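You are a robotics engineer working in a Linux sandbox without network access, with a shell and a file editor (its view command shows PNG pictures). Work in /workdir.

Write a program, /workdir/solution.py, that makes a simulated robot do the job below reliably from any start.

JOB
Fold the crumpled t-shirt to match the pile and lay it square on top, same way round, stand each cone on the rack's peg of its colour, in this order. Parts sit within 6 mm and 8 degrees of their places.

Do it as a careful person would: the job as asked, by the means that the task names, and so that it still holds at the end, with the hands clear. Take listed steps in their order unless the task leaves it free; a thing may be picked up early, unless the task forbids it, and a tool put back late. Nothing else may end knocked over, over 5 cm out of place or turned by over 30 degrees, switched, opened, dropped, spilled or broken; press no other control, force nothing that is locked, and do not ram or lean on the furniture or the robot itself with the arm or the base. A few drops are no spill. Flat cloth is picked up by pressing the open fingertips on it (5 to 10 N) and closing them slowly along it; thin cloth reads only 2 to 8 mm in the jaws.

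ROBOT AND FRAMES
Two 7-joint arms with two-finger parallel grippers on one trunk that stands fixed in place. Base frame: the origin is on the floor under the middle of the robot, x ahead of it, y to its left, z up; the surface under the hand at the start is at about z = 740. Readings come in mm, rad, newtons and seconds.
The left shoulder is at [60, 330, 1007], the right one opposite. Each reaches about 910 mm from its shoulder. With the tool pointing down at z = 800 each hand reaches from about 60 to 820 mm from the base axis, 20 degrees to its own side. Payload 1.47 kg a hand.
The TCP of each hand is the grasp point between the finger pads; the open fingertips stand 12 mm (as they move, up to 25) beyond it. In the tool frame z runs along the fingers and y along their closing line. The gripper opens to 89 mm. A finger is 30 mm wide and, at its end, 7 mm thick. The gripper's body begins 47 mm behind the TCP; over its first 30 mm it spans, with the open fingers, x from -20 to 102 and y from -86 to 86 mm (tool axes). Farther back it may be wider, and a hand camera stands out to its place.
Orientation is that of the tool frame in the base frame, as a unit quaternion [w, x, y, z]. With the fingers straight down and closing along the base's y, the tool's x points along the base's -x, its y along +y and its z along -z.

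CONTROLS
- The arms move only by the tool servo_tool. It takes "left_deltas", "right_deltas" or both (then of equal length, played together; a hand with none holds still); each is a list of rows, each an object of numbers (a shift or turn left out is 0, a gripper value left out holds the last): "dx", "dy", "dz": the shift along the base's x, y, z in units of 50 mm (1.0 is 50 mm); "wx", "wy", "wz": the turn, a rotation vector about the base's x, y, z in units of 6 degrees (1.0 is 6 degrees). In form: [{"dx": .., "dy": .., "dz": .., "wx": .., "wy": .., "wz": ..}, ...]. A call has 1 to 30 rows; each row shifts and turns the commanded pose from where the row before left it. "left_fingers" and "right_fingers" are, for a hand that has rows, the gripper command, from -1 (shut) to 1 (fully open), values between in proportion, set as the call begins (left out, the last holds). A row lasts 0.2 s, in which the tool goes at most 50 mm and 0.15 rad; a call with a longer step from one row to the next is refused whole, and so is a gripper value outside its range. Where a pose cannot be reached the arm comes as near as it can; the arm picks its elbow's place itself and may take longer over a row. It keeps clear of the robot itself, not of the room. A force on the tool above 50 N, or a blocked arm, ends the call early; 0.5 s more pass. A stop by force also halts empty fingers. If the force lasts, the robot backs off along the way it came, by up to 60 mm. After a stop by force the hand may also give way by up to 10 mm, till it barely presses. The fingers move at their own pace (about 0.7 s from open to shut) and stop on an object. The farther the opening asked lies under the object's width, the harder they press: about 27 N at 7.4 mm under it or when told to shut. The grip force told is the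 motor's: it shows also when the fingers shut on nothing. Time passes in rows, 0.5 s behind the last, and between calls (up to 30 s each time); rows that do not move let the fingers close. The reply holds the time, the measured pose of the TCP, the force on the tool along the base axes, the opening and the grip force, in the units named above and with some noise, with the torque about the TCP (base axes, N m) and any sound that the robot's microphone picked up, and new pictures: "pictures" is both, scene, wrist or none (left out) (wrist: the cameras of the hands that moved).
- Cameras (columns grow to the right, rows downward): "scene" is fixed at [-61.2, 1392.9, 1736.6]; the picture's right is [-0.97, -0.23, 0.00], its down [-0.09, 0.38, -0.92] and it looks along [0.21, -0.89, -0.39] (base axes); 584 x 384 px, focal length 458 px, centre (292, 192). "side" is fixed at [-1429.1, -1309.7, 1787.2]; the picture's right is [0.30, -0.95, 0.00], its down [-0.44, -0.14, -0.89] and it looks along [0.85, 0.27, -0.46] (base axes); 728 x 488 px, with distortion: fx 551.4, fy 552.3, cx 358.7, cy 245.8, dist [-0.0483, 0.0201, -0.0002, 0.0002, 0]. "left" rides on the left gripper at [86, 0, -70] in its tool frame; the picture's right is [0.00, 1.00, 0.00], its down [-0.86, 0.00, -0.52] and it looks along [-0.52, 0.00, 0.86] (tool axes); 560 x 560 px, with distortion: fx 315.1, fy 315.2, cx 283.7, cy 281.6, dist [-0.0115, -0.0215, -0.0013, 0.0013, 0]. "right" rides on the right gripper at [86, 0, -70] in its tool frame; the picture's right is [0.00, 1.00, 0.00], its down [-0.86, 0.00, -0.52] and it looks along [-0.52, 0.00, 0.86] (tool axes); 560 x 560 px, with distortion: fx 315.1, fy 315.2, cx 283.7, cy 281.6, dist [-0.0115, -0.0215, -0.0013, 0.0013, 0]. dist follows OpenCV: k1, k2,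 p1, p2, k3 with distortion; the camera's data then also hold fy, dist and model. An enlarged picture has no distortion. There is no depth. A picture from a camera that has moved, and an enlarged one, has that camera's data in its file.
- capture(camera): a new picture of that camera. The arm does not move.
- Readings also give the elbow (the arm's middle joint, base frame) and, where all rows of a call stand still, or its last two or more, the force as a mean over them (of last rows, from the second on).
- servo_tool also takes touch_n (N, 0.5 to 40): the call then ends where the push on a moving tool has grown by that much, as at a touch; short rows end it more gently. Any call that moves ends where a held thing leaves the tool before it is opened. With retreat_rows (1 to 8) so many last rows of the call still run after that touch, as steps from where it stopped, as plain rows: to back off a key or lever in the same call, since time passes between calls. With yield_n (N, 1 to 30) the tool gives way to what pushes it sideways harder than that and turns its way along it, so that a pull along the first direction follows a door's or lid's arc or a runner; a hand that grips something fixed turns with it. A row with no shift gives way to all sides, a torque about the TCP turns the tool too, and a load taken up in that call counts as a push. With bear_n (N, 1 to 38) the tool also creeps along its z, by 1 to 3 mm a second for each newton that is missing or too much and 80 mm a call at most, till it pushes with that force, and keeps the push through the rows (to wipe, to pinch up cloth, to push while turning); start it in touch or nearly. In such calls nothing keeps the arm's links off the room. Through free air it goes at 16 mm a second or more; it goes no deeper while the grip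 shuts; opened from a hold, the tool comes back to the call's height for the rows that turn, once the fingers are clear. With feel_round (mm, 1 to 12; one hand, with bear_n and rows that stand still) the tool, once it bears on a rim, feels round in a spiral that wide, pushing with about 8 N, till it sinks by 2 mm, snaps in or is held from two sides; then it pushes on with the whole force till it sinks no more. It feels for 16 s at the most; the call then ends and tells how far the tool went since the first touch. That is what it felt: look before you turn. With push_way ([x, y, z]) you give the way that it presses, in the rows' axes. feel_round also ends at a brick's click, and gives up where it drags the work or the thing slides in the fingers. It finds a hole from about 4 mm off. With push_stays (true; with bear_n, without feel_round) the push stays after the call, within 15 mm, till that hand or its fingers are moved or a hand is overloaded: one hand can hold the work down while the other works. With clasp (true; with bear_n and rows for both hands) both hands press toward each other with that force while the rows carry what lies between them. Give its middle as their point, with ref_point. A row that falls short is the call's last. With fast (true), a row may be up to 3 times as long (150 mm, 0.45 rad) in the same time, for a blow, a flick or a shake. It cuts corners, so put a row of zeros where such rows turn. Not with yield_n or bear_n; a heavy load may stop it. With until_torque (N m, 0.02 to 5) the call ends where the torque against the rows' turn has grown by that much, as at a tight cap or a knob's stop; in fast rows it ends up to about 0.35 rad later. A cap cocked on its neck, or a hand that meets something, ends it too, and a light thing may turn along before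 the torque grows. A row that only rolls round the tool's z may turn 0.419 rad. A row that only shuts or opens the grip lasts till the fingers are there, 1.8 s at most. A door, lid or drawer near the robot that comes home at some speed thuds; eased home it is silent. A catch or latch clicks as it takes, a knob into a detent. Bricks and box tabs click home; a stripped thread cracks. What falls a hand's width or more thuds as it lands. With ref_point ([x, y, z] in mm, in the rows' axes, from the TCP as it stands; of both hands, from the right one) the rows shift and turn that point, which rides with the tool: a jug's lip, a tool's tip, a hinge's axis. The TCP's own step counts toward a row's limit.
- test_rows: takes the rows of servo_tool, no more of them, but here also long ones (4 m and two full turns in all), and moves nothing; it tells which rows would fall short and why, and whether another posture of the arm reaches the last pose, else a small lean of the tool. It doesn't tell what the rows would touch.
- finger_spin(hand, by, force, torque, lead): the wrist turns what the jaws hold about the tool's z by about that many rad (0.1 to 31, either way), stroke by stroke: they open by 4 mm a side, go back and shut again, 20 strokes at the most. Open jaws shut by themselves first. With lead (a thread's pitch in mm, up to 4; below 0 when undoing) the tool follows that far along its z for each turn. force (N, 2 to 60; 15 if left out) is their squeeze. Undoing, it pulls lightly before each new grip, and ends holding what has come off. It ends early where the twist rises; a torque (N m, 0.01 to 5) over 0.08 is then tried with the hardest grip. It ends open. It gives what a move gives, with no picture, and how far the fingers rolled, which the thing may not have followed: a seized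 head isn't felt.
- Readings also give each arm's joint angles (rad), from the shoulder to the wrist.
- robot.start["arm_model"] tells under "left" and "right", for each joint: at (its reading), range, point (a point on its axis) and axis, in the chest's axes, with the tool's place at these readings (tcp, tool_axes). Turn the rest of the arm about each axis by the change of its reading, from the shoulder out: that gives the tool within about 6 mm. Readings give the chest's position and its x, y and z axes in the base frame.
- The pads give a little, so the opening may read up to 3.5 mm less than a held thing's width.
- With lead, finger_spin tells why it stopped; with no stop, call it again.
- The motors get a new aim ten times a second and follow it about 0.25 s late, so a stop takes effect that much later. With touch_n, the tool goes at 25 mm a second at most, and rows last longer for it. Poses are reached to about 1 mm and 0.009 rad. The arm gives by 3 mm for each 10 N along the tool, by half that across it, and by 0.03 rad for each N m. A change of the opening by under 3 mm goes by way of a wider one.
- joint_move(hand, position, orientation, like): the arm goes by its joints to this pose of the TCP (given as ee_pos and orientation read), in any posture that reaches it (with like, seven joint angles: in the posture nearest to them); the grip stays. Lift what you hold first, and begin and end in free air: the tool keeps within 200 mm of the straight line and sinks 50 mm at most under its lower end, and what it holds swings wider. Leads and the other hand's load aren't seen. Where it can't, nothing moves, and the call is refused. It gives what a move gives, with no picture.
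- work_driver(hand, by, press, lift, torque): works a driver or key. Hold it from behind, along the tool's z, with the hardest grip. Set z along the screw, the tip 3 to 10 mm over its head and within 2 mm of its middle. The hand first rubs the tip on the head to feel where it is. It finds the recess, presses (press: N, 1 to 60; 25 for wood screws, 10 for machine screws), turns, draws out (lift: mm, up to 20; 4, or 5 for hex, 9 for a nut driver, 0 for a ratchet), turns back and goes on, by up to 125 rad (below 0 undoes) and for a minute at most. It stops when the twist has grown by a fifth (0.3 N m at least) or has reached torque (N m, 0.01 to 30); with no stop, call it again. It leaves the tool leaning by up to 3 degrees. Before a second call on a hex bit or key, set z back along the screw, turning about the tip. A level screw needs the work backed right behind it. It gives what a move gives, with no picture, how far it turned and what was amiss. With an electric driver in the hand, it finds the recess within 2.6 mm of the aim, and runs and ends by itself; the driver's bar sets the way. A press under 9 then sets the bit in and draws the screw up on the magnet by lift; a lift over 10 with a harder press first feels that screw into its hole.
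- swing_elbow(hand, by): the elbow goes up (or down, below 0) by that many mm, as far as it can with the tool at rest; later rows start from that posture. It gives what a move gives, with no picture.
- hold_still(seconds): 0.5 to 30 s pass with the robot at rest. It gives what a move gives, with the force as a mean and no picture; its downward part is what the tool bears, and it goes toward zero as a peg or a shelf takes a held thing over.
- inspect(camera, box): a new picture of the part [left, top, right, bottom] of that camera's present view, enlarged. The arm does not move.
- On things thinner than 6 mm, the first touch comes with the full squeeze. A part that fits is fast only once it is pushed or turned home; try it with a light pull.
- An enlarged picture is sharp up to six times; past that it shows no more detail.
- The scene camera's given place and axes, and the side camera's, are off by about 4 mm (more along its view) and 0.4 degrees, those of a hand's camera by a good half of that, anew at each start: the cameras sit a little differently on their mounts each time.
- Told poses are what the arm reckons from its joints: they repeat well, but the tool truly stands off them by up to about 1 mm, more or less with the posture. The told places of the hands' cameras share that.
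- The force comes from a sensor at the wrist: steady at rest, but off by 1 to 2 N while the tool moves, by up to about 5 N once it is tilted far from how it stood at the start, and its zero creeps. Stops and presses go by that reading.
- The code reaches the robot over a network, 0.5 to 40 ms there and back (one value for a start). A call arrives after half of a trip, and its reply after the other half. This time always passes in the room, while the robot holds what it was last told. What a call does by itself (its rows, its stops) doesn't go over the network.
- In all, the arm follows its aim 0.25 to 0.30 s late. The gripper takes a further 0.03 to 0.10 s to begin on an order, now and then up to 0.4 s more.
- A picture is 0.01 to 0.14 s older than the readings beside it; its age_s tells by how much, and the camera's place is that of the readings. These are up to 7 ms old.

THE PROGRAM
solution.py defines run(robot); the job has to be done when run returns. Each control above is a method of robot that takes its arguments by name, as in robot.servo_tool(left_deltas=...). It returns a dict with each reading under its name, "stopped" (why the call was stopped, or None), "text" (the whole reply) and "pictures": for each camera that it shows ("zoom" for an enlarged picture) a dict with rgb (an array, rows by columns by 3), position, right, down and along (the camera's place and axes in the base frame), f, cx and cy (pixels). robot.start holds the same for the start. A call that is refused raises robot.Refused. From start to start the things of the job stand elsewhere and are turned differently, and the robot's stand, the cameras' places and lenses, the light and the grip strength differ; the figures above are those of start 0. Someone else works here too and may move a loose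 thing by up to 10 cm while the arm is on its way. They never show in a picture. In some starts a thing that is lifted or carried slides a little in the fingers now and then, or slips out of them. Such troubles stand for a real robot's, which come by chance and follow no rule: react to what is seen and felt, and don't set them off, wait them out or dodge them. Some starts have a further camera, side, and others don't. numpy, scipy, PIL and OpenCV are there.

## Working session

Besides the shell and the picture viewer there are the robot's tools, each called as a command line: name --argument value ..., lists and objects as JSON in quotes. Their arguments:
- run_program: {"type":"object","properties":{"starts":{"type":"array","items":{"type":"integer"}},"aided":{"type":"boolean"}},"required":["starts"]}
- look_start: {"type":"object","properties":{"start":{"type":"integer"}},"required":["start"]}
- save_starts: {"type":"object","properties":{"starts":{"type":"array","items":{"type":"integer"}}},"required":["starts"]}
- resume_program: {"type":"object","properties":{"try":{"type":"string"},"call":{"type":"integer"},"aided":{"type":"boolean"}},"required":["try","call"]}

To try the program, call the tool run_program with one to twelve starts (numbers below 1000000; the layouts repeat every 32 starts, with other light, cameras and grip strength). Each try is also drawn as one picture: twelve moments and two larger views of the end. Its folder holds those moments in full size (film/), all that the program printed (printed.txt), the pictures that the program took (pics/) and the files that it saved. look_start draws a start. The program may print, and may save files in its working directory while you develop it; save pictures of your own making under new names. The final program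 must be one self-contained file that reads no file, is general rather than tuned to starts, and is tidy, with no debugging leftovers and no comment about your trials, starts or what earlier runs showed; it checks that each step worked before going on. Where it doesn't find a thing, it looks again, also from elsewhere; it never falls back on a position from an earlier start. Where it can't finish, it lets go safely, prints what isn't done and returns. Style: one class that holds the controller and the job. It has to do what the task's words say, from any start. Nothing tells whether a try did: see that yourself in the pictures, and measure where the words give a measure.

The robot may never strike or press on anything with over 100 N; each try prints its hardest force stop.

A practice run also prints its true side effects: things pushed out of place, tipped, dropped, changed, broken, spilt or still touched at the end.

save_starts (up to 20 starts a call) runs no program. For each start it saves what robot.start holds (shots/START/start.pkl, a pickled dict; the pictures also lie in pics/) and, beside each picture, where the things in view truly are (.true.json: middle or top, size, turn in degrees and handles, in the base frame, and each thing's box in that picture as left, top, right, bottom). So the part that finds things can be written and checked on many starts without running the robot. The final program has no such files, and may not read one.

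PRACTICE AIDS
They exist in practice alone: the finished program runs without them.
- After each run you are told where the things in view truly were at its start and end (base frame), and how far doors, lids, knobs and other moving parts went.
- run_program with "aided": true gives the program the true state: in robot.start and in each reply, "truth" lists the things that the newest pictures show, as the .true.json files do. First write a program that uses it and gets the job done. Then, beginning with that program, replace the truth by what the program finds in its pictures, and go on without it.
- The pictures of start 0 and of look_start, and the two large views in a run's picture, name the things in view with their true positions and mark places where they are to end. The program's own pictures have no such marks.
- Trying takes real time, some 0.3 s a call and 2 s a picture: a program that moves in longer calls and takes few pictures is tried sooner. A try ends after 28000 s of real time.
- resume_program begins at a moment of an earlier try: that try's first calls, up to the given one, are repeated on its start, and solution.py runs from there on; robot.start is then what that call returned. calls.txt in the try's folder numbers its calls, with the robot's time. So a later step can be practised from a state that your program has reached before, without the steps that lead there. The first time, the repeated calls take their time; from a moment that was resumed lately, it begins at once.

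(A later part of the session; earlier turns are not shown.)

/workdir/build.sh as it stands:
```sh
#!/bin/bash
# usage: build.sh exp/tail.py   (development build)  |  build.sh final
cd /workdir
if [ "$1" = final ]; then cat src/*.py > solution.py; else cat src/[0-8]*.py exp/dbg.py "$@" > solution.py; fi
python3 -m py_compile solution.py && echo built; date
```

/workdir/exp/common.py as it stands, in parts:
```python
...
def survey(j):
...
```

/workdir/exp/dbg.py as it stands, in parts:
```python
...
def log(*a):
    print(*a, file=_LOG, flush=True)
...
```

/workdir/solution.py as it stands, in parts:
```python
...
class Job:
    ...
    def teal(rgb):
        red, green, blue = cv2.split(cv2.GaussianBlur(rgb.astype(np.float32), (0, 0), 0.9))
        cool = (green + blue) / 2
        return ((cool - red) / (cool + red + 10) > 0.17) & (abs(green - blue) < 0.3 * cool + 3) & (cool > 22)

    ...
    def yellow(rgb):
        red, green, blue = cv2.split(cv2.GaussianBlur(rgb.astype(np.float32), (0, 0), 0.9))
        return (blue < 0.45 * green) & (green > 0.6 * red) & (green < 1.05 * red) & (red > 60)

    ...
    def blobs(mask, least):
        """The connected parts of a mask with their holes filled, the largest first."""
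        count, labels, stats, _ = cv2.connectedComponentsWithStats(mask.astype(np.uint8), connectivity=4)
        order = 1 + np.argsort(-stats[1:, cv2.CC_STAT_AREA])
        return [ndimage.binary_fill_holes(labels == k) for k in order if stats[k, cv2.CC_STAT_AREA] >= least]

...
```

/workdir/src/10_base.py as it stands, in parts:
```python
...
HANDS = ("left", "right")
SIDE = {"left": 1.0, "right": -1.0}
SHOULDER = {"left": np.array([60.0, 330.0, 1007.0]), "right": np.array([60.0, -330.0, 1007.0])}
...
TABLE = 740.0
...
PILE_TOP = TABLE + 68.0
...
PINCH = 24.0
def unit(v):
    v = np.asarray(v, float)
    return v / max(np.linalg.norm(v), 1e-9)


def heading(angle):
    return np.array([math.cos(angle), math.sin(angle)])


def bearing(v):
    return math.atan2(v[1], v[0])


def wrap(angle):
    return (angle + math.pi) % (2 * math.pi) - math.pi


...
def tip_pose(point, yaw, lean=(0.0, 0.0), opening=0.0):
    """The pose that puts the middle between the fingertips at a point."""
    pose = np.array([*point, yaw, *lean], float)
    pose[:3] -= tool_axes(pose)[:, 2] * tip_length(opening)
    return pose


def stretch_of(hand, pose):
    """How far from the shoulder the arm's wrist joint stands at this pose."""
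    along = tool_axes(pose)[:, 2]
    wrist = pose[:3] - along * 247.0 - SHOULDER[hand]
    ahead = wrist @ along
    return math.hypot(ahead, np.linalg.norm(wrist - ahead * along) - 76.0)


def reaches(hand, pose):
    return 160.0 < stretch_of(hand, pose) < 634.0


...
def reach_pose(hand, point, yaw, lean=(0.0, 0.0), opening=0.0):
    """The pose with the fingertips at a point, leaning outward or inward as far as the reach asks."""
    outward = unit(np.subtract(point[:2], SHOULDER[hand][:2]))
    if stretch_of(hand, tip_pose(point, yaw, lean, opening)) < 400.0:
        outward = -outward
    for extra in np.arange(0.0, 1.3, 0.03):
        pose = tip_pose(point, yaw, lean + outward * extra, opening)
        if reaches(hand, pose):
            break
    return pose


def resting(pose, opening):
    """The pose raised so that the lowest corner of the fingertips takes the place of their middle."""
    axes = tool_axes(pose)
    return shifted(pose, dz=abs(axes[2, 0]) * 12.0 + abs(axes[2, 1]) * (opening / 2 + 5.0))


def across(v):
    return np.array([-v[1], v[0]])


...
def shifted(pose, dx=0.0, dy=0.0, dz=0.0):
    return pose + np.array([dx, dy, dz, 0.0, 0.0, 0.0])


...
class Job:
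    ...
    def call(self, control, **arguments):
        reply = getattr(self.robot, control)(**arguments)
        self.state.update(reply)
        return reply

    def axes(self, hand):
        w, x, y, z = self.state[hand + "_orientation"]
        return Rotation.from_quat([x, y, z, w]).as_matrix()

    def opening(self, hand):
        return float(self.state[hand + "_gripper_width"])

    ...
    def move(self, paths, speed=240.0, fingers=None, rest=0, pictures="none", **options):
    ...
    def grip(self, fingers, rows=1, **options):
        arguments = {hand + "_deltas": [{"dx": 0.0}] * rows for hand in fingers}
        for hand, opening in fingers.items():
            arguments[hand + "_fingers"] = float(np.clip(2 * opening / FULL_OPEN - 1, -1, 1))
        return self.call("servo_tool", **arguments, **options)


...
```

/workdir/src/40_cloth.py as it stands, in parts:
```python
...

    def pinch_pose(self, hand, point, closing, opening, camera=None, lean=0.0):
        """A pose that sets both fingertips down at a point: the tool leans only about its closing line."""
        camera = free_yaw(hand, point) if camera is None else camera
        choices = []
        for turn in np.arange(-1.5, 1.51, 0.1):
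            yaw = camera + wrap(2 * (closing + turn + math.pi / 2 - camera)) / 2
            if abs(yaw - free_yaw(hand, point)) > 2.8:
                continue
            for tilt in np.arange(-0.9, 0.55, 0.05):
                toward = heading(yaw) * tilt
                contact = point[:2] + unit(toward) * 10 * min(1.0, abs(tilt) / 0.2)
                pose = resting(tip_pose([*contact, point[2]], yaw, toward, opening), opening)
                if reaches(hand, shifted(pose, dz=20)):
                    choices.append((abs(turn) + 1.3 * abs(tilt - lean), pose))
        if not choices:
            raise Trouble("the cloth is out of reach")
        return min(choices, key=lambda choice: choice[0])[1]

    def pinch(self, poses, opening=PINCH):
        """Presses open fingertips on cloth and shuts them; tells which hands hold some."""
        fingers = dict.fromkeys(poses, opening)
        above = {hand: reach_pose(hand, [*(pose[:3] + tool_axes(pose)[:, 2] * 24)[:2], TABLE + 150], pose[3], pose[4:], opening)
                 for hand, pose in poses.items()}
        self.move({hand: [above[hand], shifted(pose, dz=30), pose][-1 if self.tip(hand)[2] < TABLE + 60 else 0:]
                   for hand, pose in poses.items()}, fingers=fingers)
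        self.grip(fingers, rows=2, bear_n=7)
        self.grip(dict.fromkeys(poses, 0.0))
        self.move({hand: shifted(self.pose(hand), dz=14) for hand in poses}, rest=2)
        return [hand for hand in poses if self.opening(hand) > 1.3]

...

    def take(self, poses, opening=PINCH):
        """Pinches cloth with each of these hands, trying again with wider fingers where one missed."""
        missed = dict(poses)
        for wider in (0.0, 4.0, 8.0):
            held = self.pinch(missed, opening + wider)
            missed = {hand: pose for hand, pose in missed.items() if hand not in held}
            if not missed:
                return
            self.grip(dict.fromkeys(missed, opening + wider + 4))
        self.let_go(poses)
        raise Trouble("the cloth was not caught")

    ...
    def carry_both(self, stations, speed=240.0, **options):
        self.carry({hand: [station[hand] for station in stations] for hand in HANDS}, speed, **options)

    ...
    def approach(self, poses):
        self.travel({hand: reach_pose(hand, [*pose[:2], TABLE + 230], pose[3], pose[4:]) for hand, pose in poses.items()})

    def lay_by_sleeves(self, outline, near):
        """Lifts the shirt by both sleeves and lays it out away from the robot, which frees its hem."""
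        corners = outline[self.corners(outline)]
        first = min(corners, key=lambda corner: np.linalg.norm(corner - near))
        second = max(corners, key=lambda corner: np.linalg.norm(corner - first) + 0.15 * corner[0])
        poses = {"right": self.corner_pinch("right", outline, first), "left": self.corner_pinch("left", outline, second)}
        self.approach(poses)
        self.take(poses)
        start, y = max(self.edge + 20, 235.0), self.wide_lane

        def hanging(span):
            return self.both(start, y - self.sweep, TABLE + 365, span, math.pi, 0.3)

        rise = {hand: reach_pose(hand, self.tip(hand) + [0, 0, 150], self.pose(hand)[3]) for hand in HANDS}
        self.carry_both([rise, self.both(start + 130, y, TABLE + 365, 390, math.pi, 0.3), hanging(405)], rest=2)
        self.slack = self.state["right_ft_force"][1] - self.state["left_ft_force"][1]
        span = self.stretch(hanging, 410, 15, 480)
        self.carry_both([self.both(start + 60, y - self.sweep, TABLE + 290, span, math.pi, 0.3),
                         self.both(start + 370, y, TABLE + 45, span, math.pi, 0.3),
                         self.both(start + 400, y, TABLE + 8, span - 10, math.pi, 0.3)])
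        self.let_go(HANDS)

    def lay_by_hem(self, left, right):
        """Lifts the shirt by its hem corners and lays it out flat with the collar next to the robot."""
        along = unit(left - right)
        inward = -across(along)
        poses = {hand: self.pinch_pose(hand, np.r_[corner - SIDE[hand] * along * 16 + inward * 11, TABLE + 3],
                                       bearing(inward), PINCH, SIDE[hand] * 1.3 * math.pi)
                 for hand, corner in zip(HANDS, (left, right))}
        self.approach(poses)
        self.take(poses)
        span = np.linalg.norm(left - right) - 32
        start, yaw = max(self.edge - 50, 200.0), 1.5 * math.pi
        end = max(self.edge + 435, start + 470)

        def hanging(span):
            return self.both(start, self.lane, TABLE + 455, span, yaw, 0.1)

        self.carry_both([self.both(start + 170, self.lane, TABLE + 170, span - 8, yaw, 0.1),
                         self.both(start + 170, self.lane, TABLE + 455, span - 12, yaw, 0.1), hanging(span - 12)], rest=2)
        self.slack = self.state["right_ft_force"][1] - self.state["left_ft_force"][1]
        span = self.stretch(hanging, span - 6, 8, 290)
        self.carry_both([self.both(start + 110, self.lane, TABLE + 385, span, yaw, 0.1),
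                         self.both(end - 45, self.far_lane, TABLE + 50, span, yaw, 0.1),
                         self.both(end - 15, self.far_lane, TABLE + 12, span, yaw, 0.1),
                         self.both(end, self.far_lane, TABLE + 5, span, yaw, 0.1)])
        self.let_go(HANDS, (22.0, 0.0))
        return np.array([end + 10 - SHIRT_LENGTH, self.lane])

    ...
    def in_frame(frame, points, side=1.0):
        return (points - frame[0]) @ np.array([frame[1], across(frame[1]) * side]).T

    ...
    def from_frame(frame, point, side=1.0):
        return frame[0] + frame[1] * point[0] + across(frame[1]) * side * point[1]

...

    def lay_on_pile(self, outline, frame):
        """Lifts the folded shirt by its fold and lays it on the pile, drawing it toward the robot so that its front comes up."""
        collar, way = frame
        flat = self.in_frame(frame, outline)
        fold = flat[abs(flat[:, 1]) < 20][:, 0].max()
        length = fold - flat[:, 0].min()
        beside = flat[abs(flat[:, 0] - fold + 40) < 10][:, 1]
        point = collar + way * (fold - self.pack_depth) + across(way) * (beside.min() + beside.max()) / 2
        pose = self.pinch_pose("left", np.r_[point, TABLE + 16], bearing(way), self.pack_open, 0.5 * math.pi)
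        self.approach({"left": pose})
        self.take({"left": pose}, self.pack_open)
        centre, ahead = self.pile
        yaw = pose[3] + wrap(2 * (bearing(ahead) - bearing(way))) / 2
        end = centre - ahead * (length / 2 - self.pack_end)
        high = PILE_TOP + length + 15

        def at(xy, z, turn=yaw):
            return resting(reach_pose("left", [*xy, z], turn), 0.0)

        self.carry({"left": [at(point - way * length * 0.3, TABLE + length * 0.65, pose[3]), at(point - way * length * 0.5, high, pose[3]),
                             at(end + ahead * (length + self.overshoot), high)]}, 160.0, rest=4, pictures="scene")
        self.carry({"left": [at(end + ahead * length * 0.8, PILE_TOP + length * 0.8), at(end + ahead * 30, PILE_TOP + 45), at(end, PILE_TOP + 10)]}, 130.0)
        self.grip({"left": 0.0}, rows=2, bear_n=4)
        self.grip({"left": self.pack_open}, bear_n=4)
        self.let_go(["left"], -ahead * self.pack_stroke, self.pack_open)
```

```bash
cd /workdir && python3 - <<'E'
import re
p='src/10_base.py'; s=open(p).read()
s=s.replace('''    for extra in np.arange(0.0, 1.3, 0.03):
        pose = tip_pose(point, yaw, lean + outward * extra, opening)
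        if reaches(hand, pose):
            break
    return pose
''','''    poses = [tip_pose(point, yaw, lean + outward * extra, opening) for extra in np.arange(0.0, 1.3, 0.03)]
    return next((pose for pose in poses if reaches(hand, pose)), None) if any(reaches(hand, pose) for pose in poses) \\
        else min(poses, key=lambda pose: abs(stretch_of(hand, pose) - 400.0))
''')
s=s.replace('''    poses = [tip_pose(point, yaw, lean + outward * extra, opening) for extra in np.arange(0.0, 1.3, 0.03)]
    return next((pose for pose in poses if reaches(hand, pose)), None) if any(reaches(hand, pose) for pose in poses) \\
        else min(poses, key=lambda pose: abs(stretch_of(hand, pose) - 400.0))
''','''    poses = []
    for extra in np.arange(0.0, 1.3, 0.03):
        poses.append(tip_pose(point, yaw, lean + outward * extra, opening))
        if reaches(hand, poses[-1]):
            return poses[-1]
    return min(poses, key=lambda pose: abs(stretch_of(hand, pose) - 400.0))
''')
open(p,'w').write(s)
p='src/40_cloth.py'; s=open(p).read()
s=s.replace('def pinch_pose(self, hand, point, closing, opening, camera=None, lean=0.0):','def pinch_pose(self, hand, point, closing, opening, camera=None, lean=0.0, slant=0.0):')
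s=s.replace("pose = resting(tip_pose([*contact, point[2]], yaw, toward, opening), opening)","pose = resting(tip_pose([*contact, point[2]], yaw, toward + heading(closing + turn) * slant, opening), opening)")
s=s.replace('def pinch(self, poses, opening=PINCH):','def pinch(self, poses, opening, least, squeeze):')
s=s.replace('''        self.grip(dict.fromkeys(poses, 0.0))
        self.move({hand: shifted(self.pose(hand), dz=14) for hand in poses}, rest=2)
        return [hand for hand in poses if self.opening(hand) > 1.3]''','''        if squeeze:
            self.move({hand: shifted(self.pose(hand), *squeeze[hand]) for hand in poses}, 60.0)
        self.grip(dict.fromkeys(poses, 0.0))
        self.move({hand: shifted(self.pose(hand), dz=14) for hand in poses}, rest=2)
        return [hand for hand in poses if self.opening(hand) > least]''')
s=s.replace('''    def take(self, poses, opening=PINCH):''','''    def take(self, poses, opening=PINCH, least=1.3, squeeze=None):''')
s=s.replace('''        for wider in (0.0, 4.0, 8.0):
            held = self.pinch(missed, opening + wider)''','''        for wider in (0.0, 6.0, 12.0):
            held = self.pinch(missed, opening + wider, least if wider < 12 else 1.3, squeeze)''')
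s=s.replace("self.grip(dict.fromkeys(missed, opening + wider + 4))","self.grip(dict.fromkeys(missed, opening + wider + 6))")
s=s.replace('''corner - SIDE[hand] * along * 16 + inward * 11, TABLE + 3],
                                       bearing(inward), PINCH, SIDE[hand] * 1.3 * math.pi)''','''corner - SIDE[hand] * along * 16 + inward * self.hem_depth, TABLE + 3],
                                       bearing(inward), self.hem_open, SIDE[hand] * 1.3 * math.pi)''')
s=s.replace('''        self.take(poses)
        span = np.linalg.norm(left - right) - 32''','''        self.take(poses, self.hem_open, 2.2)
        span = np.linalg.norm(left - right) - 32''')
i=s.index('    def lay_on_pile')
s=s[:i]+'''    def edge_hold(self, hand, point, inward, roll):
        """The pose that holds an edge from the side, the fingers pointing inward as far as the reach allows."""
        outward = bearing(np.subtract(point[:2], SHOULDER[hand][:2]))
        choices = []
        for share in (0.0, 0.3, 0.6, 0.8, 1.0):
            way = bearing(inward) + share * wrap(outward - bearing(inward))
            for lean in np.arange(roll, 1.25, 0.05):
                pose = tip_pose(point, SIDE[hand] * math.pi + wrap(2 * (way - math.pi / 2)) / 2, heading(way) * lean)
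                choices.append((max(0.0, stretch_of(hand, pose) - 630.0) * 0.1 + lean + abs(wrap(way - bearing(inward))), pose))
        return min(choices, key=lambda choice: choice[0])[1]

    def pile_path(self, held, length):
        """Stations that take the folded shirt, hanging by points in its own frame, down onto the pile."""
        centre, ahead = self.pile
        drop = length / 2 + held["left"][0]

        def at(back, z):
            return {hand: self.edge_hold(hand, [*self.from_frame(self.pile, held[hand] - [back, 0]), PILE_TOP + z],
                                         -SIDE[hand] * across(ahead), self.pack_roll) for hand in HANDS}

        return [at(drop + self.overshoot, drop + 25), at(drop * 0.8, drop * 0.85), at(drop * 0.45, drop * 0.55), at(25, 42), at(0, self.pack_z)]

    def lay_on_pile(self, outline, way):
        """Lifts the folded shirt by the corners of its collar end and lays it on the pile."""
        flat = self.in_frame((np.zeros(2), way), outline)
        top, fold = flat[:, 0].max(), np.percentile(flat[:, 0], 8)
        body = flat[(flat[:, 0] > fold + 25) & (flat[:, 0] < top - 35)][:, 1]
        middle = np.array([(top + fold) / 2, (np.percentile(body, 75) + np.percentile(body, 25)) / 2])
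        frame = (self.from_frame((np.zeros(2), way), middle), way)
        flat = flat - middle
        u = top - middle[0] - self.pack_back
        depth = self.pack_open / 2 - 7
        held = {hand: np.array([u, side * ((flat[abs(flat[:, 0] - u) < 15][:, 1] * side).max() - depth)]) for hand, side in SIDE.items()}
        inward = {hand: -side * across(way) for hand, side in SIDE.items()}
        poses = {hand: self.pinch_pose(hand, np.r_[self.from_frame(frame, held[hand]), TABLE + 4], bearing(inward[hand]), self.pack_open,
                                       SIDE[hand] * math.pi, slant=self.pack_slant) for hand in HANDS}
        self.approach(poses)
        self.take(poses, self.pack_open, 2.2, self.pack_squeeze and {hand: inward[hand] * self.pack_squeeze for hand in HANDS})
        held = {hand: held[hand] - [0, side * self.pack_squeeze] for hand, side in SIDE.items()}
        drop = u + (top - fold) / 2

        def at(back, z, roll):
            return {hand: self.edge_hold(hand, [*self.from_frame(frame, held[hand] - [back, 0]), z], inward[hand], roll) for hand in HANDS}

        path = self.pile_path(held, top - fold)
        self.carry_both([at(drop * 0.15, TABLE + drop * 0.55, 0.4), at(drop * 0.7, PILE_TOP + drop + 25, self.pack_roll), path[0]], 160.0, rest=3, pictures="scene")
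        self.carry_both(path[1:], 110.0, rest=1)
        self.grip(dict.fromkeys(HANDS, self.pack_release))
        out = {hand: np.r_[-unit(self.axes(hand)[:2, 2]) * (30 + self.pack_squeeze), 0.0] for hand in HANDS}
        self.move({hand: [shifted(self.pose(hand), *out[hand]), shifted(self.pose(hand), *out[hand] * 1.6 + [0, 0, 60])] for hand in HANDS}, 100.0)

    def pat(self, hand, points, z):
        poses = [reach_pose(hand, [*point, z + 45], SIDE[hand] * math.pi, opening=36.0) for point in points]
        self.approach({hand: poses[0]})
        for pose in poses:
            self.move({hand: [pose, shifted(pose, dz=-30)]}, fingers={hand: 36.0})
            self.grip({hand: 36.0}, bear_n=4)
            self.move({hand: pose})
'''
open(p,'w').write(s)
E
cat > exp/e10.py <<'E'
def run(robot):
    j = Job(robot)
    first = survey(j)
    j.pack_roll, j.overshoot, j.pack_z = 0.7, 12, 40
    held = {h: np.array([62.0, s * 70]) for h, s in SIDE.items()}
    frame = (np.array([j.edge + 350, j.lane]), np.array([1.0, 0]))
    inward = {hand: -side * across(frame[1]) for hand, side in SIDE.items()}
    try:
        poses = {hand: j.pinch_pose(hand, np.r_[j.from_frame(frame, held[hand]), TABLE + 80], bearing(inward[hand]), 40, SIDE[hand] * math.pi, slant=0.22) for hand in HANDS}
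        j.approach(poses)
        j.move(poses, fingers=dict.fromkeys(HANDS, 44))
        log('want', {h: np.round(poses[h], 1).tolist() for h in HANDS})
        def at(back, z, roll):
            return {hand: j.edge_hold(hand, [*j.from_frame(frame, held[hand] - [back, 0]), z], inward[hand], roll) for hand in HANDS}
        for st in [at(25, TABLE + 100, 0.4), at(120, PILE_TOP + 195, 0.7)] + j.pile_path(held, 210):
            j.move(st, 160.0, fingers=dict.fromkeys(HANDS, 0))
            log('   short', {h: (round(float(np.linalg.norm(j.pose(h)[:3] - st[h][:3]))), round(stretch_of(h, st[h]))) for h in HANDS})
        j.call('capture', camera='scene')
    except Trouble as e:
        log('TROUBLE', e); print(e)
E
./build.sh exp/common.py exp/e10.py && python3 dev/mock.py runs/011_start11 003 006 | head -5; tail -16 /tmp/mock/log.txt | cut -c1-200
```

```text
built
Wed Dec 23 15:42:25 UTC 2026
want {'left': [610.9, 196.3, 848.8, 3.1, -0.0, -0.2], 'right': [610.9, 45.9, 848.8, -3.1, -0.0, 0.2]}
#6 se2 t11 | L 586,201,862 y180 l0,-23 w2.5 F0,0,0 J0.0,0.0,0.0 | R 586,42,862 y-180 l0,23 w2.5 F0,0,0 J0.0,0.0,0.0  ['']
   short {'left': (0, 458), 'right': (0, 524)}
#7 se6 t14 | L 491,207,1022 y180 l0,-40 w2.5 F0,0,0 J0.0,0.0,0.0 | R 491,35,1022 y-180 l0,40 w2.5 F0,0,0 J0.0,0.0,0.0  ['']
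   short {'left': (0, 408), 'right': (0, 443)}
#8 se14 t19 | L 232,555,1019 y179 l-1,-40 w2.5 F0,0,0 J0.0,0.0,0.0 | R 229,384,1019 y-181 l1,40 w2.5 F0,0,0 J0.0,0.0,0.0  ['']
   short {'left': (0, 434), 'right': (0, 542)}
#9 se3 t20 | L 277,554,969 y179 l-1,-40 w2.5 F0,0,0 J0.0,0.0,0.0 | R 274,383,969 y-181 l1,40 w2.5 F0,0,0 J0.0,0.0,0.0  ['']
   short {'left': (0, 424), 'right': (0, 543)}
#10 se3 t22 | L 336,553,918 y179 l-1,-40 w2.5 F0,0,0 J0.0,0.0,0.0 | R 333,382,918 y-181 l1,40 w2.5 F0,0,0 J0.0,0.0,0.0  ['']
   short {'left': (0, 431), 'right': (0, 557)}
#11 se3 t23 | L 386,553,869 y179 l-1,-40 w2.5 F0,0,0 J0.0,0.0,0.0 | R 383,381,869 y-181 l1,40 w2.5 F0,0,0 J0.0,0.0,0.0  ['']
   short {'left': (0, 446), 'right': (0, 576)}
#12 se1 t23 | L 411,552,867 y179 l-1,-40 w2.5 F0,0,0 J0.0,0.0,0.0 | R 408,381,867 y-181 l1,40 w2.5 F0,0,0 J0.0,0.0,0.0  ['']
   short {'left': (0, 461), 'right': (0, 588)}
#13 ca0 t23  ['']
```

run_program --starts '[30,21,28,12,13]' --aided true

```text
start 30: the program ran to its end; ended at 26 s after 13 calls; force stops 0; side effects: none; picture: runs/015_start30/film.png
truly, at the start (base frame, mm): teal t-shirt middle [646.0, 654.0, 772.0], its own corners (two of the hem, then the upper outer ends) [[567.0, 653.0, 741.0], [640.0, 658.0, 741.0], [691.0, 554.0, 741.0], [595.0, 734.0, 741.0]], the middle of its top edge [729.0, 628.0, 745.0], 21% lying open; peg rack middle [554.0, -91.0, 768.0], turned 67.0 degrees; batch thread cone middle [284.0, -105.0, 786.0], turned 166.0 degrees; batch thread cone middle [414.0, -353.0, 782.0], turned -165.0 degrees; batch thread cone middle [324.0, -382.0, 782.0], turned 16.0 degrees; batch thread cone middle [284.0, -223.0, 788.0], turned 174.0 degrees; batch thread cone middle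 [221.0, -124.0, 782.0], turned 85.0 degrees; thread board middle [317.0, -225.0, 743.0], turned -90.0 degrees; folded teal t-shirt middle [378.0, 578.0, 798.0], turned -85.0 degrees; folded teal t-shirt middle [385.0, 576.0, 777.0], turned -84.0 degrees; folded teal t-shirt middle [383.0, 579.0, 756.0], turned -86.0 degrees
truly, at the end (base frame, mm): teal t-shirt middle [646.0, 654.0, 772.0], its own corners (two of the hem, then the upper outer ends) [[567.0, 653.0, 741.0], [640.0, 658.0, 741.0], [691.0, 554.0, 741.0], [595.0, 734.0, 741.0]], the middle of its top edge [729.0, 628.0, 745.0], 21% lying open; peg rack middle [554.0, -91.0, 768.0], turned 67.0 degrees; batch thread cone middle [284.0, -105.0, 786.0], turned 166.0 degrees; batch thread cone middle [414.0, -353.0, 782.0], turned -165.0 degrees; batch thread cone middle [324.0, -382.0, 782.0], turned 16.0 degrees; batch thread cone middle [284.0, -223.0, 788.0], turned 174.0 degrees; batch thread cone middle [221.0, -124.0, 782.0], turned 85.0 degrees; folded teal t-shirt middle [378.0, 578.0, 798.0], turned -85.0 degrees; folded teal t-shirt middle [385.0, 576.0, 777.0], turned -84.0 degrees; folded teal t-shirt middle [383.0, 579.0, 756.0], turned -86.0 degrees; t-shirt board middle [383.0, 577.0, 743.0], turned -85.0 degrees; baby vest middle [529.0, 570.0, 522.0], turned -88.0 degrees; order board middle [607.0, 570.0, 504.0], turned -90.0 degrees

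start 21: the program ran to its end; ended at 26 s after 13 calls; force stops 0; side effects: none; picture: runs/015_start21/film.png
truly, at the start (base frame, mm): teal t-shirt middle [689.0, 522.0, 772.0], its own corners (two of the hem, then the upper outer ends) [[610.0, 529.0, 741.0], [683.0, 527.0, 741.0], [723.0, 417.0, 741.0], [646.0, 606.0, 741.0]], the middle of its top edge [769.0, 487.0, 745.0], 20% lying open; peg rack middle [601.0, -131.0, 768.0], turned -77.0 degrees; batch thread cone middle [546.0, -392.0, 782.0], turned -65.0 degrees; batch thread cone middle [457.0, -458.0, 782.0], turned -85.0 degrees; batch thread cone middle [423.0, -124.0, 782.0], turned 63.0 degrees; batch thread cone middle [410.0, -216.0, 788.0], turned 144.0 degrees; batch thread cone middle [308.0, -51.0, 782.0], turned 56.0 degrees; thread board middle [367.0, -275.0, 743.0], turned -90.0 degrees; folded teal t-shirt middle [421.0, 486.0, 798.0], turned -77.0 degrees; folded teal t-shirt middle [428.0, 485.0, 777.0], turned -76.0 degrees; folded teal t-shirt middle [426.0, 488.0, 756.0], turned -79.0 degrees; t-shirt board middle [426.0, 486.0, 743.0], turned -77.0 degrees
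truly, at the end (base frame, mm): teal t-shirt middle [689.0, 522.0, 772.0], its own corners (two of the hem, then the upper outer ends) [[610.0, 529.0, 741.0], [683.0, 527.0, 741.0], [723.0, 417.0, 741.0], [646.0, 606.0, 741.0]], the middle of its top edge [769.0, 487.0, 745.0], 20% lying open; peg rack middle [601.0, -131.0, 768.0], turned -77.0 degrees; batch thread cone middle [546.0, -392.0, 782.0], turned -65.0 degrees; batch thread cone middle [457.0, -458.0, 782.0], turned -85.0 degrees; batch thread cone middle [423.0, -124.0, 782.0], turned 63.0 degrees; batch thread cone middle [410.0, -216.0, 788.0], turned 144.0 degrees; batch thread cone middle [308.0, -51.0, 782.0], turned 56.0 degrees; folded teal t-shirt middle [421.0, 486.0, 798.0], turned -77.0 degrees; folded teal t-shirt middle [428.0, 485.0, 777.0], turned -76.0 degrees; folded teal t-shirt middle [426.0, 488.0, 756.0], turned -79.0 degrees; t-shirt board middle [426.0, 486.0, 743.0], turned -77.0 degrees

start 28: the program ran to its end; ended at 24 s after 13 calls; force stops 0; side effects: none; picture: runs/015_start28/film.png
truly, at the start (base frame, mm): teal t-shirt middle [706.0, 592.0, 772.0], its own corners (two of the hem, then the upper outer ends) [[631.0, 568.0, 741.0], [699.0, 594.0, 741.0], [779.0, 509.0, 741.0], [634.0, 653.0, 741.0]], the middle of its top edge [793.0, 591.0, 745.0], 21% lying open; peg rack middle [607.0, -251.0, 768.0], turned -154.0 degrees; batch thread cone middle [348.0, -216.0, 788.0], turned 84.0 degrees; batch thread cone middle [262.0, -357.0, 782.0], turned -76.0 degrees; batch thread cone middle [313.0, -85.0, 782.0], turned 167.0 degrees; batch thread cone middle [476.0, -449.0, 782.0], turned -29.0 degrees; batch thread cone middle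 [493.0, -319.0, 764.0], turned 70.0 degrees; thread board middle [373.0, -286.0, 743.0], turned -93.0 degrees
truly, at the end (base frame, mm): teal t-shirt middle [706.0, 592.0, 772.0], its own corners (two of the hem, then the upper outer ends) [[631.0, 568.0, 741.0], [699.0, 594.0, 741.0], [779.0, 509.0, 741.0], [634.0, 653.0, 741.0]], the middle of its top edge [793.0, 591.0, 745.0], 21% lying open; peg rack middle [607.0, -251.0, 768.0], turned -154.0 degrees; batch thread cone middle [348.0, -216.0, 788.0], turned 84.0 degrees; batch thread cone middle [262.0, -357.0, 782.0], turned -76.0 degrees; batch thread cone middle [313.0, -85.0, 782.0], turned 167.0 degrees; batch thread cone middle [476.0, -449.0, 782.0], turned -29.0 degrees; batch thread cone middle [493.0, -319.0, 764.0], turned 70.0 degrees; folded teal t-shirt middle [426.0, 508.0, 798.0], turned -85.0 degrees; folded teal t-shirt middle [432.0, 506.0, 777.0], turned -84.0 degrees; folded teal t-shirt middle [430.0, 508.0, 756.0], turned -86.0 degrees; t-shirt board middle [430.0, 507.0, 743.0], turned -85.0 degrees

start 12: the program ran to its end; ended at 25 s after 13 calls; force stops 0; side effects: none; picture: runs/015_start12/film.png
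truly, at the start (base frame, mm): teal t-shirt middle [725.0, 581.0, 772.0], its own corners (two of the hem, then the upper outer ends) [[651.0, 554.0, 741.0], [718.0, 582.0, 741.0], [800.0, 500.0, 741.0], [651.0, 639.0, 741.0]], the middle of its top edge [812.0, 583.0, 745.0], 21% lying open; peg rack middle [589.0, -339.0, 768.0], turned -1.0 degrees; batch thread cone middle [261.0, -397.0, 782.0], turned -94.0 degrees; batch thread cone middle [323.0, -418.0, 782.0], turned 9.0 degrees; batch thread cone middle [489.0, -499.0, 782.0], turned 84.0 degrees; batch thread cone middle [406.0, -198.0, 788.0], turned -136.0 degrees; batch thread cone middle [578.0, -116.0, 782.0], turned -26.0 degrees; thread board middle [367.0, -275.0, 743.0], turned -90.0 degrees; folded teal t-shirt middle [430.0, 485.0, 798.0], turned -94.0 degrees; folded teal t-shirt middle [433.0, 476.0, 777.0], turned -93.0 degrees
truly, at the end (base frame, mm): teal t-shirt middle [725.0, 581.0, 772.0], its own corners (two of the hem, then the upper outer ends) [[651.0, 554.0, 741.0], [718.0, 582.0, 741.0], [800.0, 500.0, 741.0], [651.0, 639.0, 741.0]], the middle of its top edge [812.0, 583.0, 745.0], 21% lying open; peg rack middle [589.0, -339.0, 768.0], turned -1.0 degrees; batch thread cone middle [261.0, -397.0, 782.0], turned -94.0 degrees; batch thread cone middle [323.0, -418.0, 782.0], turned 9.0 degrees; batch thread cone middle [489.0, -499.0, 782.0], turned 84.0 degrees; batch thread cone middle [406.0, -198.0, 788.0], turned -136.0 degrees; batch thread cone middle [578.0, -116.0, 782.0], turned -26.0 degrees; folded teal t-shirt middle [430.0, 485.0, 798.0], turned -94.0 degrees; folded teal t-shirt middle [433.0, 476.0, 777.0], turned -93.0 degrees; folded teal t-shirt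 middle [435.0, 485.0, 756.0], turned -95.0 degrees; t-shirt board middle [434.0, 484.0, 743.0], turned -94.0 degrees

start 13: the program ran to its end; ended at 20 s after 13 calls; force stops 0; side effects: none; picture: runs/015_start13/film.png
truly, at the start (base frame, mm): teal t-shirt middle [691.0, 151.0, 772.0], its own corners (two of the hem, then the upper outer ends) [[613.0, 135.0, 741.0], [684.0, 153.0, 741.0], [753.0, 60.0, 741.0], [626.0, 219.0, 741.0]], the middle of its top edge [777.0, 139.0, 745.0], 21% lying open; peg rack middle [598.0, -675.0, 768.0], turned 176.0 degrees; batch thread cone middle [448.0, -535.0, 786.0], turned 112.0 degrees; batch thread cone middle [370.0, -838.0, 782.0], turned -174.0 degrees; batch thread cone middle [349.0, -487.0, 756.0], turned 7.0 degrees; batch thread cone middle [565.0, -524.0, 782.0], turned 112.0 degrees; batch thread cone middle [522.0, -853.0, 782.0], turned 33.0 degrees; folded teal t-shirt middle [417.0, 111.0, 798.0], turned -83.0 degrees; folded teal t-shirt middle [424.0, 110.0, 777.0], turned -82.0 degrees; folded teal t-shirt middle [422.0, 112.0, 756.0], turned -84.0 degrees; t-shirt board middle [422.0, 110.0, 743.0], turned -83.0 degrees; thread board middle [382.0, -656.0, 743.0], turned -90.0 degrees
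truly, at the end (base frame, mm): teal t-shirt middle [691.0, 151.0, 772.0], its own corners (two of the hem, then the upper outer ends) [[613.0, 135.0, 741.0], [684.0, 153.0, 741.0], [753.0, 60.0, 741.0], [626.0, 219.0, 741.0]], the middle of its top edge [777.0, 139.0, 745.0], 21% lying open; peg rack middle [598.0, -675.0, 768.0], turned 176.0 degrees; batch thread cone middle [448.0, -535.0, 786.0], turned 112.0 degrees; batch thread cone middle [370.0, -838.0, 782.0], turned -174.0 degrees; batch thread cone middle [349.0, -487.0, 756.0], turned 7.0 degrees; batch thread cone middle [565.0, -524.0, 782.0], turned 112.0 degrees; batch thread cone middle [522.0, -853.0, 782.0], turned 33.0 degrees; folded teal t-shirt middle [417.0, 111.0, 798.0], turned -83.0 degrees; folded teal t-shirt middle [424.0, 110.0, 777.0], turned -82.0 degrees; folded teal t-shirt middle [422.0, 112.0, 756.0], turned -84.0 degrees; t-shirt board middle [422.0, 110.0, 743.0], turned -83.0 degrees; baby vest middle [579.0, 120.0, 522.0], turned -88.0 degrees
truly, parts that move: mailer front wall turns from 90 (shut) to 0 (open) degrees: 0 at the start, 0 to 0 on the way, 0 at the end; mailer right outer wall turns from 90 (shut) to 0 (open) degrees: 0 at the start, 0 to 0 on the way, 0 at the end; mailer right front ear turns from 90 (shut) to 0 (open) degrees: -0 at the start, -0 to -0 on the way, -0 at the end; mailer right inner wall turns from 90 (shut) to 0 (open) degrees: 0 at the start, 0 to 0 on the way, 0 at the end
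```

```bash
cd /workdir; for s in 30 21 28 12 13; do echo == $s; grep -v "^#[1-3] " runs/015_start$s/log.txt | cut -c1-230 | sed 's/ F[-0-9,]*//g; s/ w[0-9.]*//g'; done
```

```text
== 30
pile (array([378.86560059, 578.78436279]), array([0.99497383, 0.10013527])) edge 203.2 lane 223.29384684874088 297.1168250184839 227.1168250184839
#4 se10 t8 | L 613,304,994 y180 l0,-13 J0.5,0.3,-0.6 | R 614,141,994 y-180 l4,16 J0.6,0.8,0.1  
#5 se4 t10 | L 616,299,849 y180 l0,-13 J0.5,0.5,-0.6 | R 615,148,848 y-180 l0,13 J0.6,1.0,0.1  
want {'left': [615.2, 298.5, 848.8, 3.1, -0.0, -0.2], 'right': [615.2, 148.1, 848.8, -3.1, -0.0, 0.2]}
#6 se2 t13 | L 590,302,861 y180 l-0,-23 J0.4,0.4,-0.6 | R 590,145,862 y-180 l-0,23 J0.5,0.8,0.2  
   short {'left': (1, 467), 'right': (1, 581)}
#7 se6 t15 | L 495,309,1022 y180 l0,-40 J0.3,-0.1,-0.6 | R 495,137,1021 y-180 l0,40 J0.4,0.3,0.4  
   short {'left': (1, 435), 'right': (1, 495)}
#8 se14 t19 | L 255,652,1020 y186 l4,-40 J-0.3,0.3,-1.1 | R 272,478,1016 y-174 l-5,48 J1.1,0.9,0.3  
   short {'left': (2, 510), 'right': (1, 622)}
#9 se3 t21 | L 298,658,968 y186 l4,-40 J-0.3,0.5,-1.1 | R 316,484,965 y-174 l-5,51 J1.0,1.0,0.4  
   short {'left': (1, 507), 'right': (1, 627)}
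#10 se3 t23 | L 357,663,919 y185 l4,-40 J-0.3,0.6,-0.9 | R 371,487,913 y-182 l2,60 J1.0,1.2,0.5  
   short {'left': (0, 519), 'right': (1, 630)}
#11 se3 t24 | L 407,667,868 y185 l4,-40 J-0.4,0.8,-0.9 | R 418,490,859 y-192 l13,64 J1.1,1.6,0.6  
   short {'left': (1, 537), 'right': (1, 650)}
#12 se1 t26 | L 432,671,867 y186 l4,-40 J-0.4,0.8,-0.8 | R 418,490,860 y-192 l13,65 J1.1,1.6,0.6  ['right SHORT: row 1 (row 1: the arm is stretched; short by 26.0 mm and 0.017 rad)']
   short {'left': (1, 552), 'right': (26, 662)}
#13 ca0 t26  
== 21
pile (array([420.79391479, 483.76409912]), array([0.97013827, 0.24255255])) edge 252.7 lane 114.31376598711688 199.31376598711688 182.33271197741362
#4 se9 t9 | L 664,195,994 y180 l-0,-13 J0.2,0.5,-0.1 | R 662,32,995 y-180 l3,14 J0.6,0.8,-0.3  
#5 se4 t11 | L 665,190,849 y180 l-0,-13 J0.2,0.6,-0.0 | R 664,40,847 y-180 l-0,13 J0.7,0.9,-0.3  
want {'left': [664.7, 189.5, 848.8, 3.1, -0.0, -0.2], 'right': [664.7, 39.1, 848.8, -3.1, -0.0, 0.2]}
#6 se2 t13 | L 640,194,862 y180 l-0,-23 J0.1,0.5,0.0 | R 639,35,862 y-180 l0,23 J0.6,0.7,-0.2  
   short {'left': (1, 511), 'right': (1, 568)}
#7 se6 t16 | L 545,200,1021 y180 l0,-40 J-0.1,0.1,0.1 | R 545,28,1022 y-180 l-0,40 J0.6,0.2,-0.1  
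   short {'left': (0, 455), 'right': (1, 486)}
#8 se14 t19 | L 287,539,1019 y194 l10,-39 J-0.5,-0.2,-0.5 | R 330,373,1018 y-166 l-10,39 J1.1,0.6,0.0  
   short {'left': (1, 411), 'right': (2, 585)}
#9 se3 t20 | L 331,549,969 y194 l10,-39 J-0.5,-0.1,-0.5 | R 371,383,969 y-166 l-10,39 J1.0,0.8,0.1  
   short {'left': (1, 412), 'right': (1, 604)}
#10 se3 t22 | L 387,564,918 y194 l10,-39 J-0.5,0.2,-0.5 | R 428,396,917 y-166 l-11,44 J0.9,1.0,0.1  
   short {'left': (1, 433), 'right': (1, 625)}
#11 se4 t24 | L 436,576,869 y194 l10,-39 J-0.5,0.4,-0.4 | R 474,406,865 y-179 l-1,51 J0.9,1.2,0.2  
   short {'left': (0, 459), 'right': (0, 626)}
#12 se2 t26 | L 461,581,867 y194 l10,-39 J-0.5,0.4,-0.4 | R 499,409,858 y-179 l-1,63 J0.8,1.3,0.4  
   short {'left': (1, 478), 'right': (1, 630)}
#13 ca0 t26  
== 28
pile (array([423.54177856, 504.37115479]), array([0.99280086, 0.1197767 ])) edge 248.89999999999998 lane 146.8370420574651 176.8370420574651 146.8370420574651
#4 se9 t8 | L 659,227,995 y180 l0,-13 J0.3,0.5,-0.3 | R 658,64,994 y-180 l4,15 J0.6,0.8,-0.2  
#5 se4 t10 | L 661,222,849 y180 l-0,-13 J0.3,0.6,-0.2 | R 661,73,850 y-180 l0,13 J0.7,1.0,-0.2  
want {'left': [660.9, 222.1, 848.8, 3.1, -0.0, -0.2], 'right': [660.9, 71.6, 848.8, -3.1, -0.0, 0.2]}
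#6 se2 t12 | L 636,226,862 y180 l0,-23 J0.2,0.5,-0.2 | R 635,67,862 y-180 l-0,23 J0.6,0.8,-0.2  
   short {'left': (0, 507), 'right': (1, 579)}
#7 se6 t14 | L 540,232,1022 y180 l-0,-40 J0.1,0.1,-0.2 | R 541,61,1022 y-180 l0,40 J0.6,0.2,-0.1  
   short {'left': (1, 456), 'right': (1, 495)}
#8 se14 t18 | L 298,575,1018 y187 l5,-40 J-0.4,-0.0,-0.7 | R 319,405,1018 y-173 l-5,40 J1.1,0.7,0.0  
   short {'left': (1, 458), 'right': (1, 599)}
#9 se3 t20 | L 341,580,969 y187 l5,-40 J-0.3,0.1,-0.7 | R 361,412,969 y-173 l-5,40 J1.1,0.8,0.1  
   short {'left': (1, 458), 'right': (2, 612)}
#10 se3 t21 | L 400,588,918 y187 l5,-40 J-0.4,0.4,-0.6 | R 421,415,916 y-173 l-5,45 J1.0,1.0,0.2  
   short {'left': (1, 476), 'right': (1, 625)}
#11 se3 t23 | L 449,594,869 y187 l5,-40 J-0.3,0.5,-0.6 | R 467,422,867 y-184 l3,51 J0.9,1.2,0.2  
   short {'left': (1, 499), 'right': (2, 628)}
#12 se2 t24 | L 475,598,866 y187 l5,-40 J-0.4,0.6,-0.6 | R 493,421,862 y-184 l5,63 J0.8,1.3,0.5  
   short {'left': (1, 517), 'right': (3, 629)}
#13 ca0 t24  
== 12
pile (array([428.93286133, 481.08776855]), array([ 0.99944806, -0.03322015])) edge 251.60000000000002 lane 132.8362198137881 162.8362198137881 132.8362198137881
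#4 se9 t8 | L 662,214,994 y180 l-0,-13 J0.4,0.5,-0.3 | R 663,51,992 y-180 l3,14 J0.5,0.8,-0.0  
#5 se4 t10 | L 664,208,849 y180 l0,-12 J0.4,0.6,-0.3 | R 662,58,850 y-180 l-0,13 J0.5,0.9,-0.0  
want {'left': [663.6, 208.0, 848.8, 3.1, -0.0, -0.2], 'right': [663.6, 57.6, 848.8, -3.1, -0.0, 0.2]}
#6 se2 t13 | L 638,212,861 y180 l-0,-23 J0.3,0.5,-0.3 | R 638,52,862 y-180 l0,23 J0.5,0.7,0.0  
   short {'left': (1, 509), 'right': (1, 575)}
#7 se6 t15 | L 544,219,1022 y180 l-0,-40 J0.2,0.1,-0.3 | R 543,48,1022 y-180 l-0,40 J0.3,0.2,0.2  
   short {'left': (1, 457), 'right': (1, 492)}
#8 se14 t19 | L 316,569,1019 y179 l-1,-40 J-0.3,0.1,-0.8 | R 310,399,1018 y-181 l1,40 J1.1,0.6,0.2  
   short {'left': (2, 476), 'right': (1, 581)}
#9 se3 t20 | L 360,569,968 y178 l-2,-40 J-0.3,0.2,-0.7 | R 355,398,968 y-182 l1,40 J1.0,0.7,0.2  
   short {'left': (1, 474), 'right': (1, 587)}
#10 se3 t22 | L 417,567,918 y178 l-1,-40 J-0.2,0.4,-0.7 | R 412,396,918 y-182 l1,40 J0.9,0.9,0.2  
   short {'left': (1, 490), 'right': (1, 605)}
#11 se3 t23 | L 468,566,868 y178 l-1,-40 J-0.3,0.6,-0.6 | R 463,394,868 y-182 l1,40 J0.9,1.1,0.3  
   short {'left': (0, 511), 'right': (0, 627)}
#12 se1 t25 | L 494,564,867 y178 l-1,-40 J-0.3,0.6,-0.6 | R 488,392,866 y-182 l1,46 J0.8,1.2,0.4  
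   short {'left': (1, 528), 'right': (1, 628)}
#13 ca0 t25  
== 13
pile (array([416.86315918, 111.73797607]), array([0.98781502, 0.15563256])) edge 252.3 lane -249.43047115401055 -219.43047115401055 -249.43047115401055
#4 se6 t7 | L 658,-168,991 y180 l20,-14 J0.5,0.9,0.4 | R 663,-328,994 y-180 l-0,13 J-0.3,0.5,0.3  
#5 se4 t9 | L 667,-176,853 y180 l17,-13 J0.5,1.1,0.3 | R 664,-328,848 y-180 l0,13 J-0.3,0.6,0.3  
want {'left': [667.3, -174.3, 851.1, 3.1, 0.3, -0.2], 'right': [664.3, -324.6, 848.8, -3.1, -0.0, 0.2]}
#6 se3 t11 | L 640,-169,862 y180 l0,-26 J0.4,1.1,0.6 | R 639,-328,863 y-180 l0,23 J-0.5,0.5,0.4  
   short {'left': (1, 628), 'right': (1, 518)}
#7 se6 t12 | L 543,-164,1021 y180 l0,-40 J0.0,0.6,0.9 | R 544,-335,1022 y-180 l-0,40 J-0.7,0.1,0.4  
   short {'left': (1, 547), 'right': (0, 485)}
#8 se14 t16 | L 289,179,1018 y189 l6,-40 J-0.4,-1.1,0.3 | R 315,9,1019 y-171 l-6,40 J-0.3,-0.7,0.8  
   short {'left': (2, 222), 'right': (0, 314)}
#9 se3 t17 | L 333,185,968 y189 l6,-40 J-0.5,-0.8,0.4 | R 360,16,969 y-171 l-7,40 J-0.5,-0.4,1.0  
   short {'left': (0, 220), 'right': (0, 328)}
#10 se3 t18 | L 390,194,919 y189 l6,-40 J-0.5,-0.5,0.5 | R 416,26,919 y-171 l-6,40 J-0.6,0.1,1.2  
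   short {'left': (1, 248), 'right': (1, 366)}
#11 se3 t20 | L 440,202,868 y189 l6,-40 J-0.6,-0.1,0.6 | R 467,32,868 y-171 l-6,39 J-0.4,0.4,1.0  
   short {'left': (1, 284), 'right': (1, 405)}
#12 se1 t20 | L 465,206,867 y189 l6,-40 J-0.6,-0.0,0.6 | R 492,38,867 y-171 l-7,39 J-0.3,0.5,0.9  
   short {'left': (1, 309), 'right': (1, 429)}
#13 ca0 t20  
```

```bash
cd /workdir && python3 - <<'E'
import cv2, numpy as np, sys
sys.path.insert(0,'.')
from solution import *
for s in [2,5,9,13,24]:
    out=[]
    for n in ['d_lay2','f_sides','g_pack']:
        im=cv2.imread(f'runs/014_start{s}/{n}.png')[::-1,::-1,::-1]
        m=Job.blobs(Job.teal(im)|Job.yellow(im),9000)[0]
        xs=np.flatnonzero(m.any(1)); w=m.sum(1)
        L=xs[-1]-xs[0]
        out.append(f'{n} L{L} w '+' '.join(str(w[int(xs[0]+L*k)]) for k in (.1,.3,.5,.7,.9)))
    print(s,' | '.join(out))
E
for s in 2 5 9 13 24; do grep "^frame" runs/014_start$s/log.txt; awk '/== f_sides/{f=1} /== g_pack/{f=0} f' runs/014_start$s/log.txt | grep " | R" | sed -n '5,6p' | cut -c1-130| sed 's/ J[-0-9.,]*//g'; done
```

```text
2 d_lay2 L436 w 225 384 309 317 315 | f_sides L430 w 173 174 160 148 125 | g_pack L205 w 184 181 188 177 177
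5 d_lay2 L439 w 240 410 319 315 316 | f_sides L431 w 184 185 181 174 165 | g_pack L230 w 186 176 180 175 179
9 d_lay2 L441 w 234 410 313 322 317 | f_sides L425 w 177 179 174 158 135 | g_pack L219 w 181 175 182 171 135
13 d_lay2 L440 w 242 422 316 316 314 | f_sides L417 w 177 175 170 174 161 | g_pack L210 w 177 176 174 168 176
24 d_lay2 L437 w 223 408 316 316 316 | f_sides L437 w 181 193 195 179 148 | g_pack L208 w 202 198 197 197 175
frame (array([293.65264762, -52.86559365]), array([0.99705123, 0.07673876]))
#103 se3 t214 | L 324,18,782 y274 l1,-15 w0.0 F-0,-0,-0 | R 338,-119,782 y-266 l-1,14 w2.4 F0,-0,-0  
#109 se16 t228 | L 707,59,789 y275 l1,-14 w2.4 F0,-1,1 | R 716,-100,790 y-265 l-1,14 w2.4 F0,1,1  
frame (array([328.59377583, 103.78304403]), array([ 0.9998519 , -0.01720959]))
#106 se3 t207 | L 361,174,782 y269 l-0,-15 w3.6 F0,-0,0 | R 359,36,782 y-271 l1,15 w3.6 F0,-0,0  
#107 se16 t211 | L 756,175,791 y269 l0,-14 w3.6 F-0,-1,2 | R 748,15,793 y-271 l8,18 w3.6 F0,1,2  
frame (array([ 263.26930957, -169.19852313]), array([ 0.99999029, -0.00440696]))
#105 se3 t204 | L 304,-101,782 y270 l-0,-14 w2.3 F-0,-1,0 | R 293,-238,782 y-270 l0,14 w3.1 F0,0,-0  
#106 se16 t208 | L 678,-91,788 y270 l1,-16 w2.3 F-0,-3,1 | R 690,-250,789 y-270 l-0,15 w3.1 F-0,2,1  
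frame (array([ 301.92516392, -260.9906404 ]), array([0.99905044, 0.04356863]))
#104 se3 t212 | L 340,-192,782 y273 l1,-14 w3.2 F0,-0,-0 | R 343,-329,782 y-268 l-0,14 w3.2 F-0,0,-0  
#105 se16 t216 | L 706,-158,788 y272 l15,-26 w3.2 F0,-3,0 | R 721,-322,787 y-268 l-0,14 w3.2 F-1,3,-0  
frame (array([393.27601866, -86.4434273 ]), array([ 0.99999636, -0.00269809]))
#89 se3 t175 | L 425,-17,783 y270 l0,-15 w2.7 F0,-0,-0 | R 424,-154,782 y-270 l-0,14 w3.6 F-0,0,0  
#90 se16 t179 | L 810,-4,788 y270 l23,-25 w3.3 F-0,-2,0 | R 812,-169,787 y-270 l14,18 w3.6 F-1,1,1  
```

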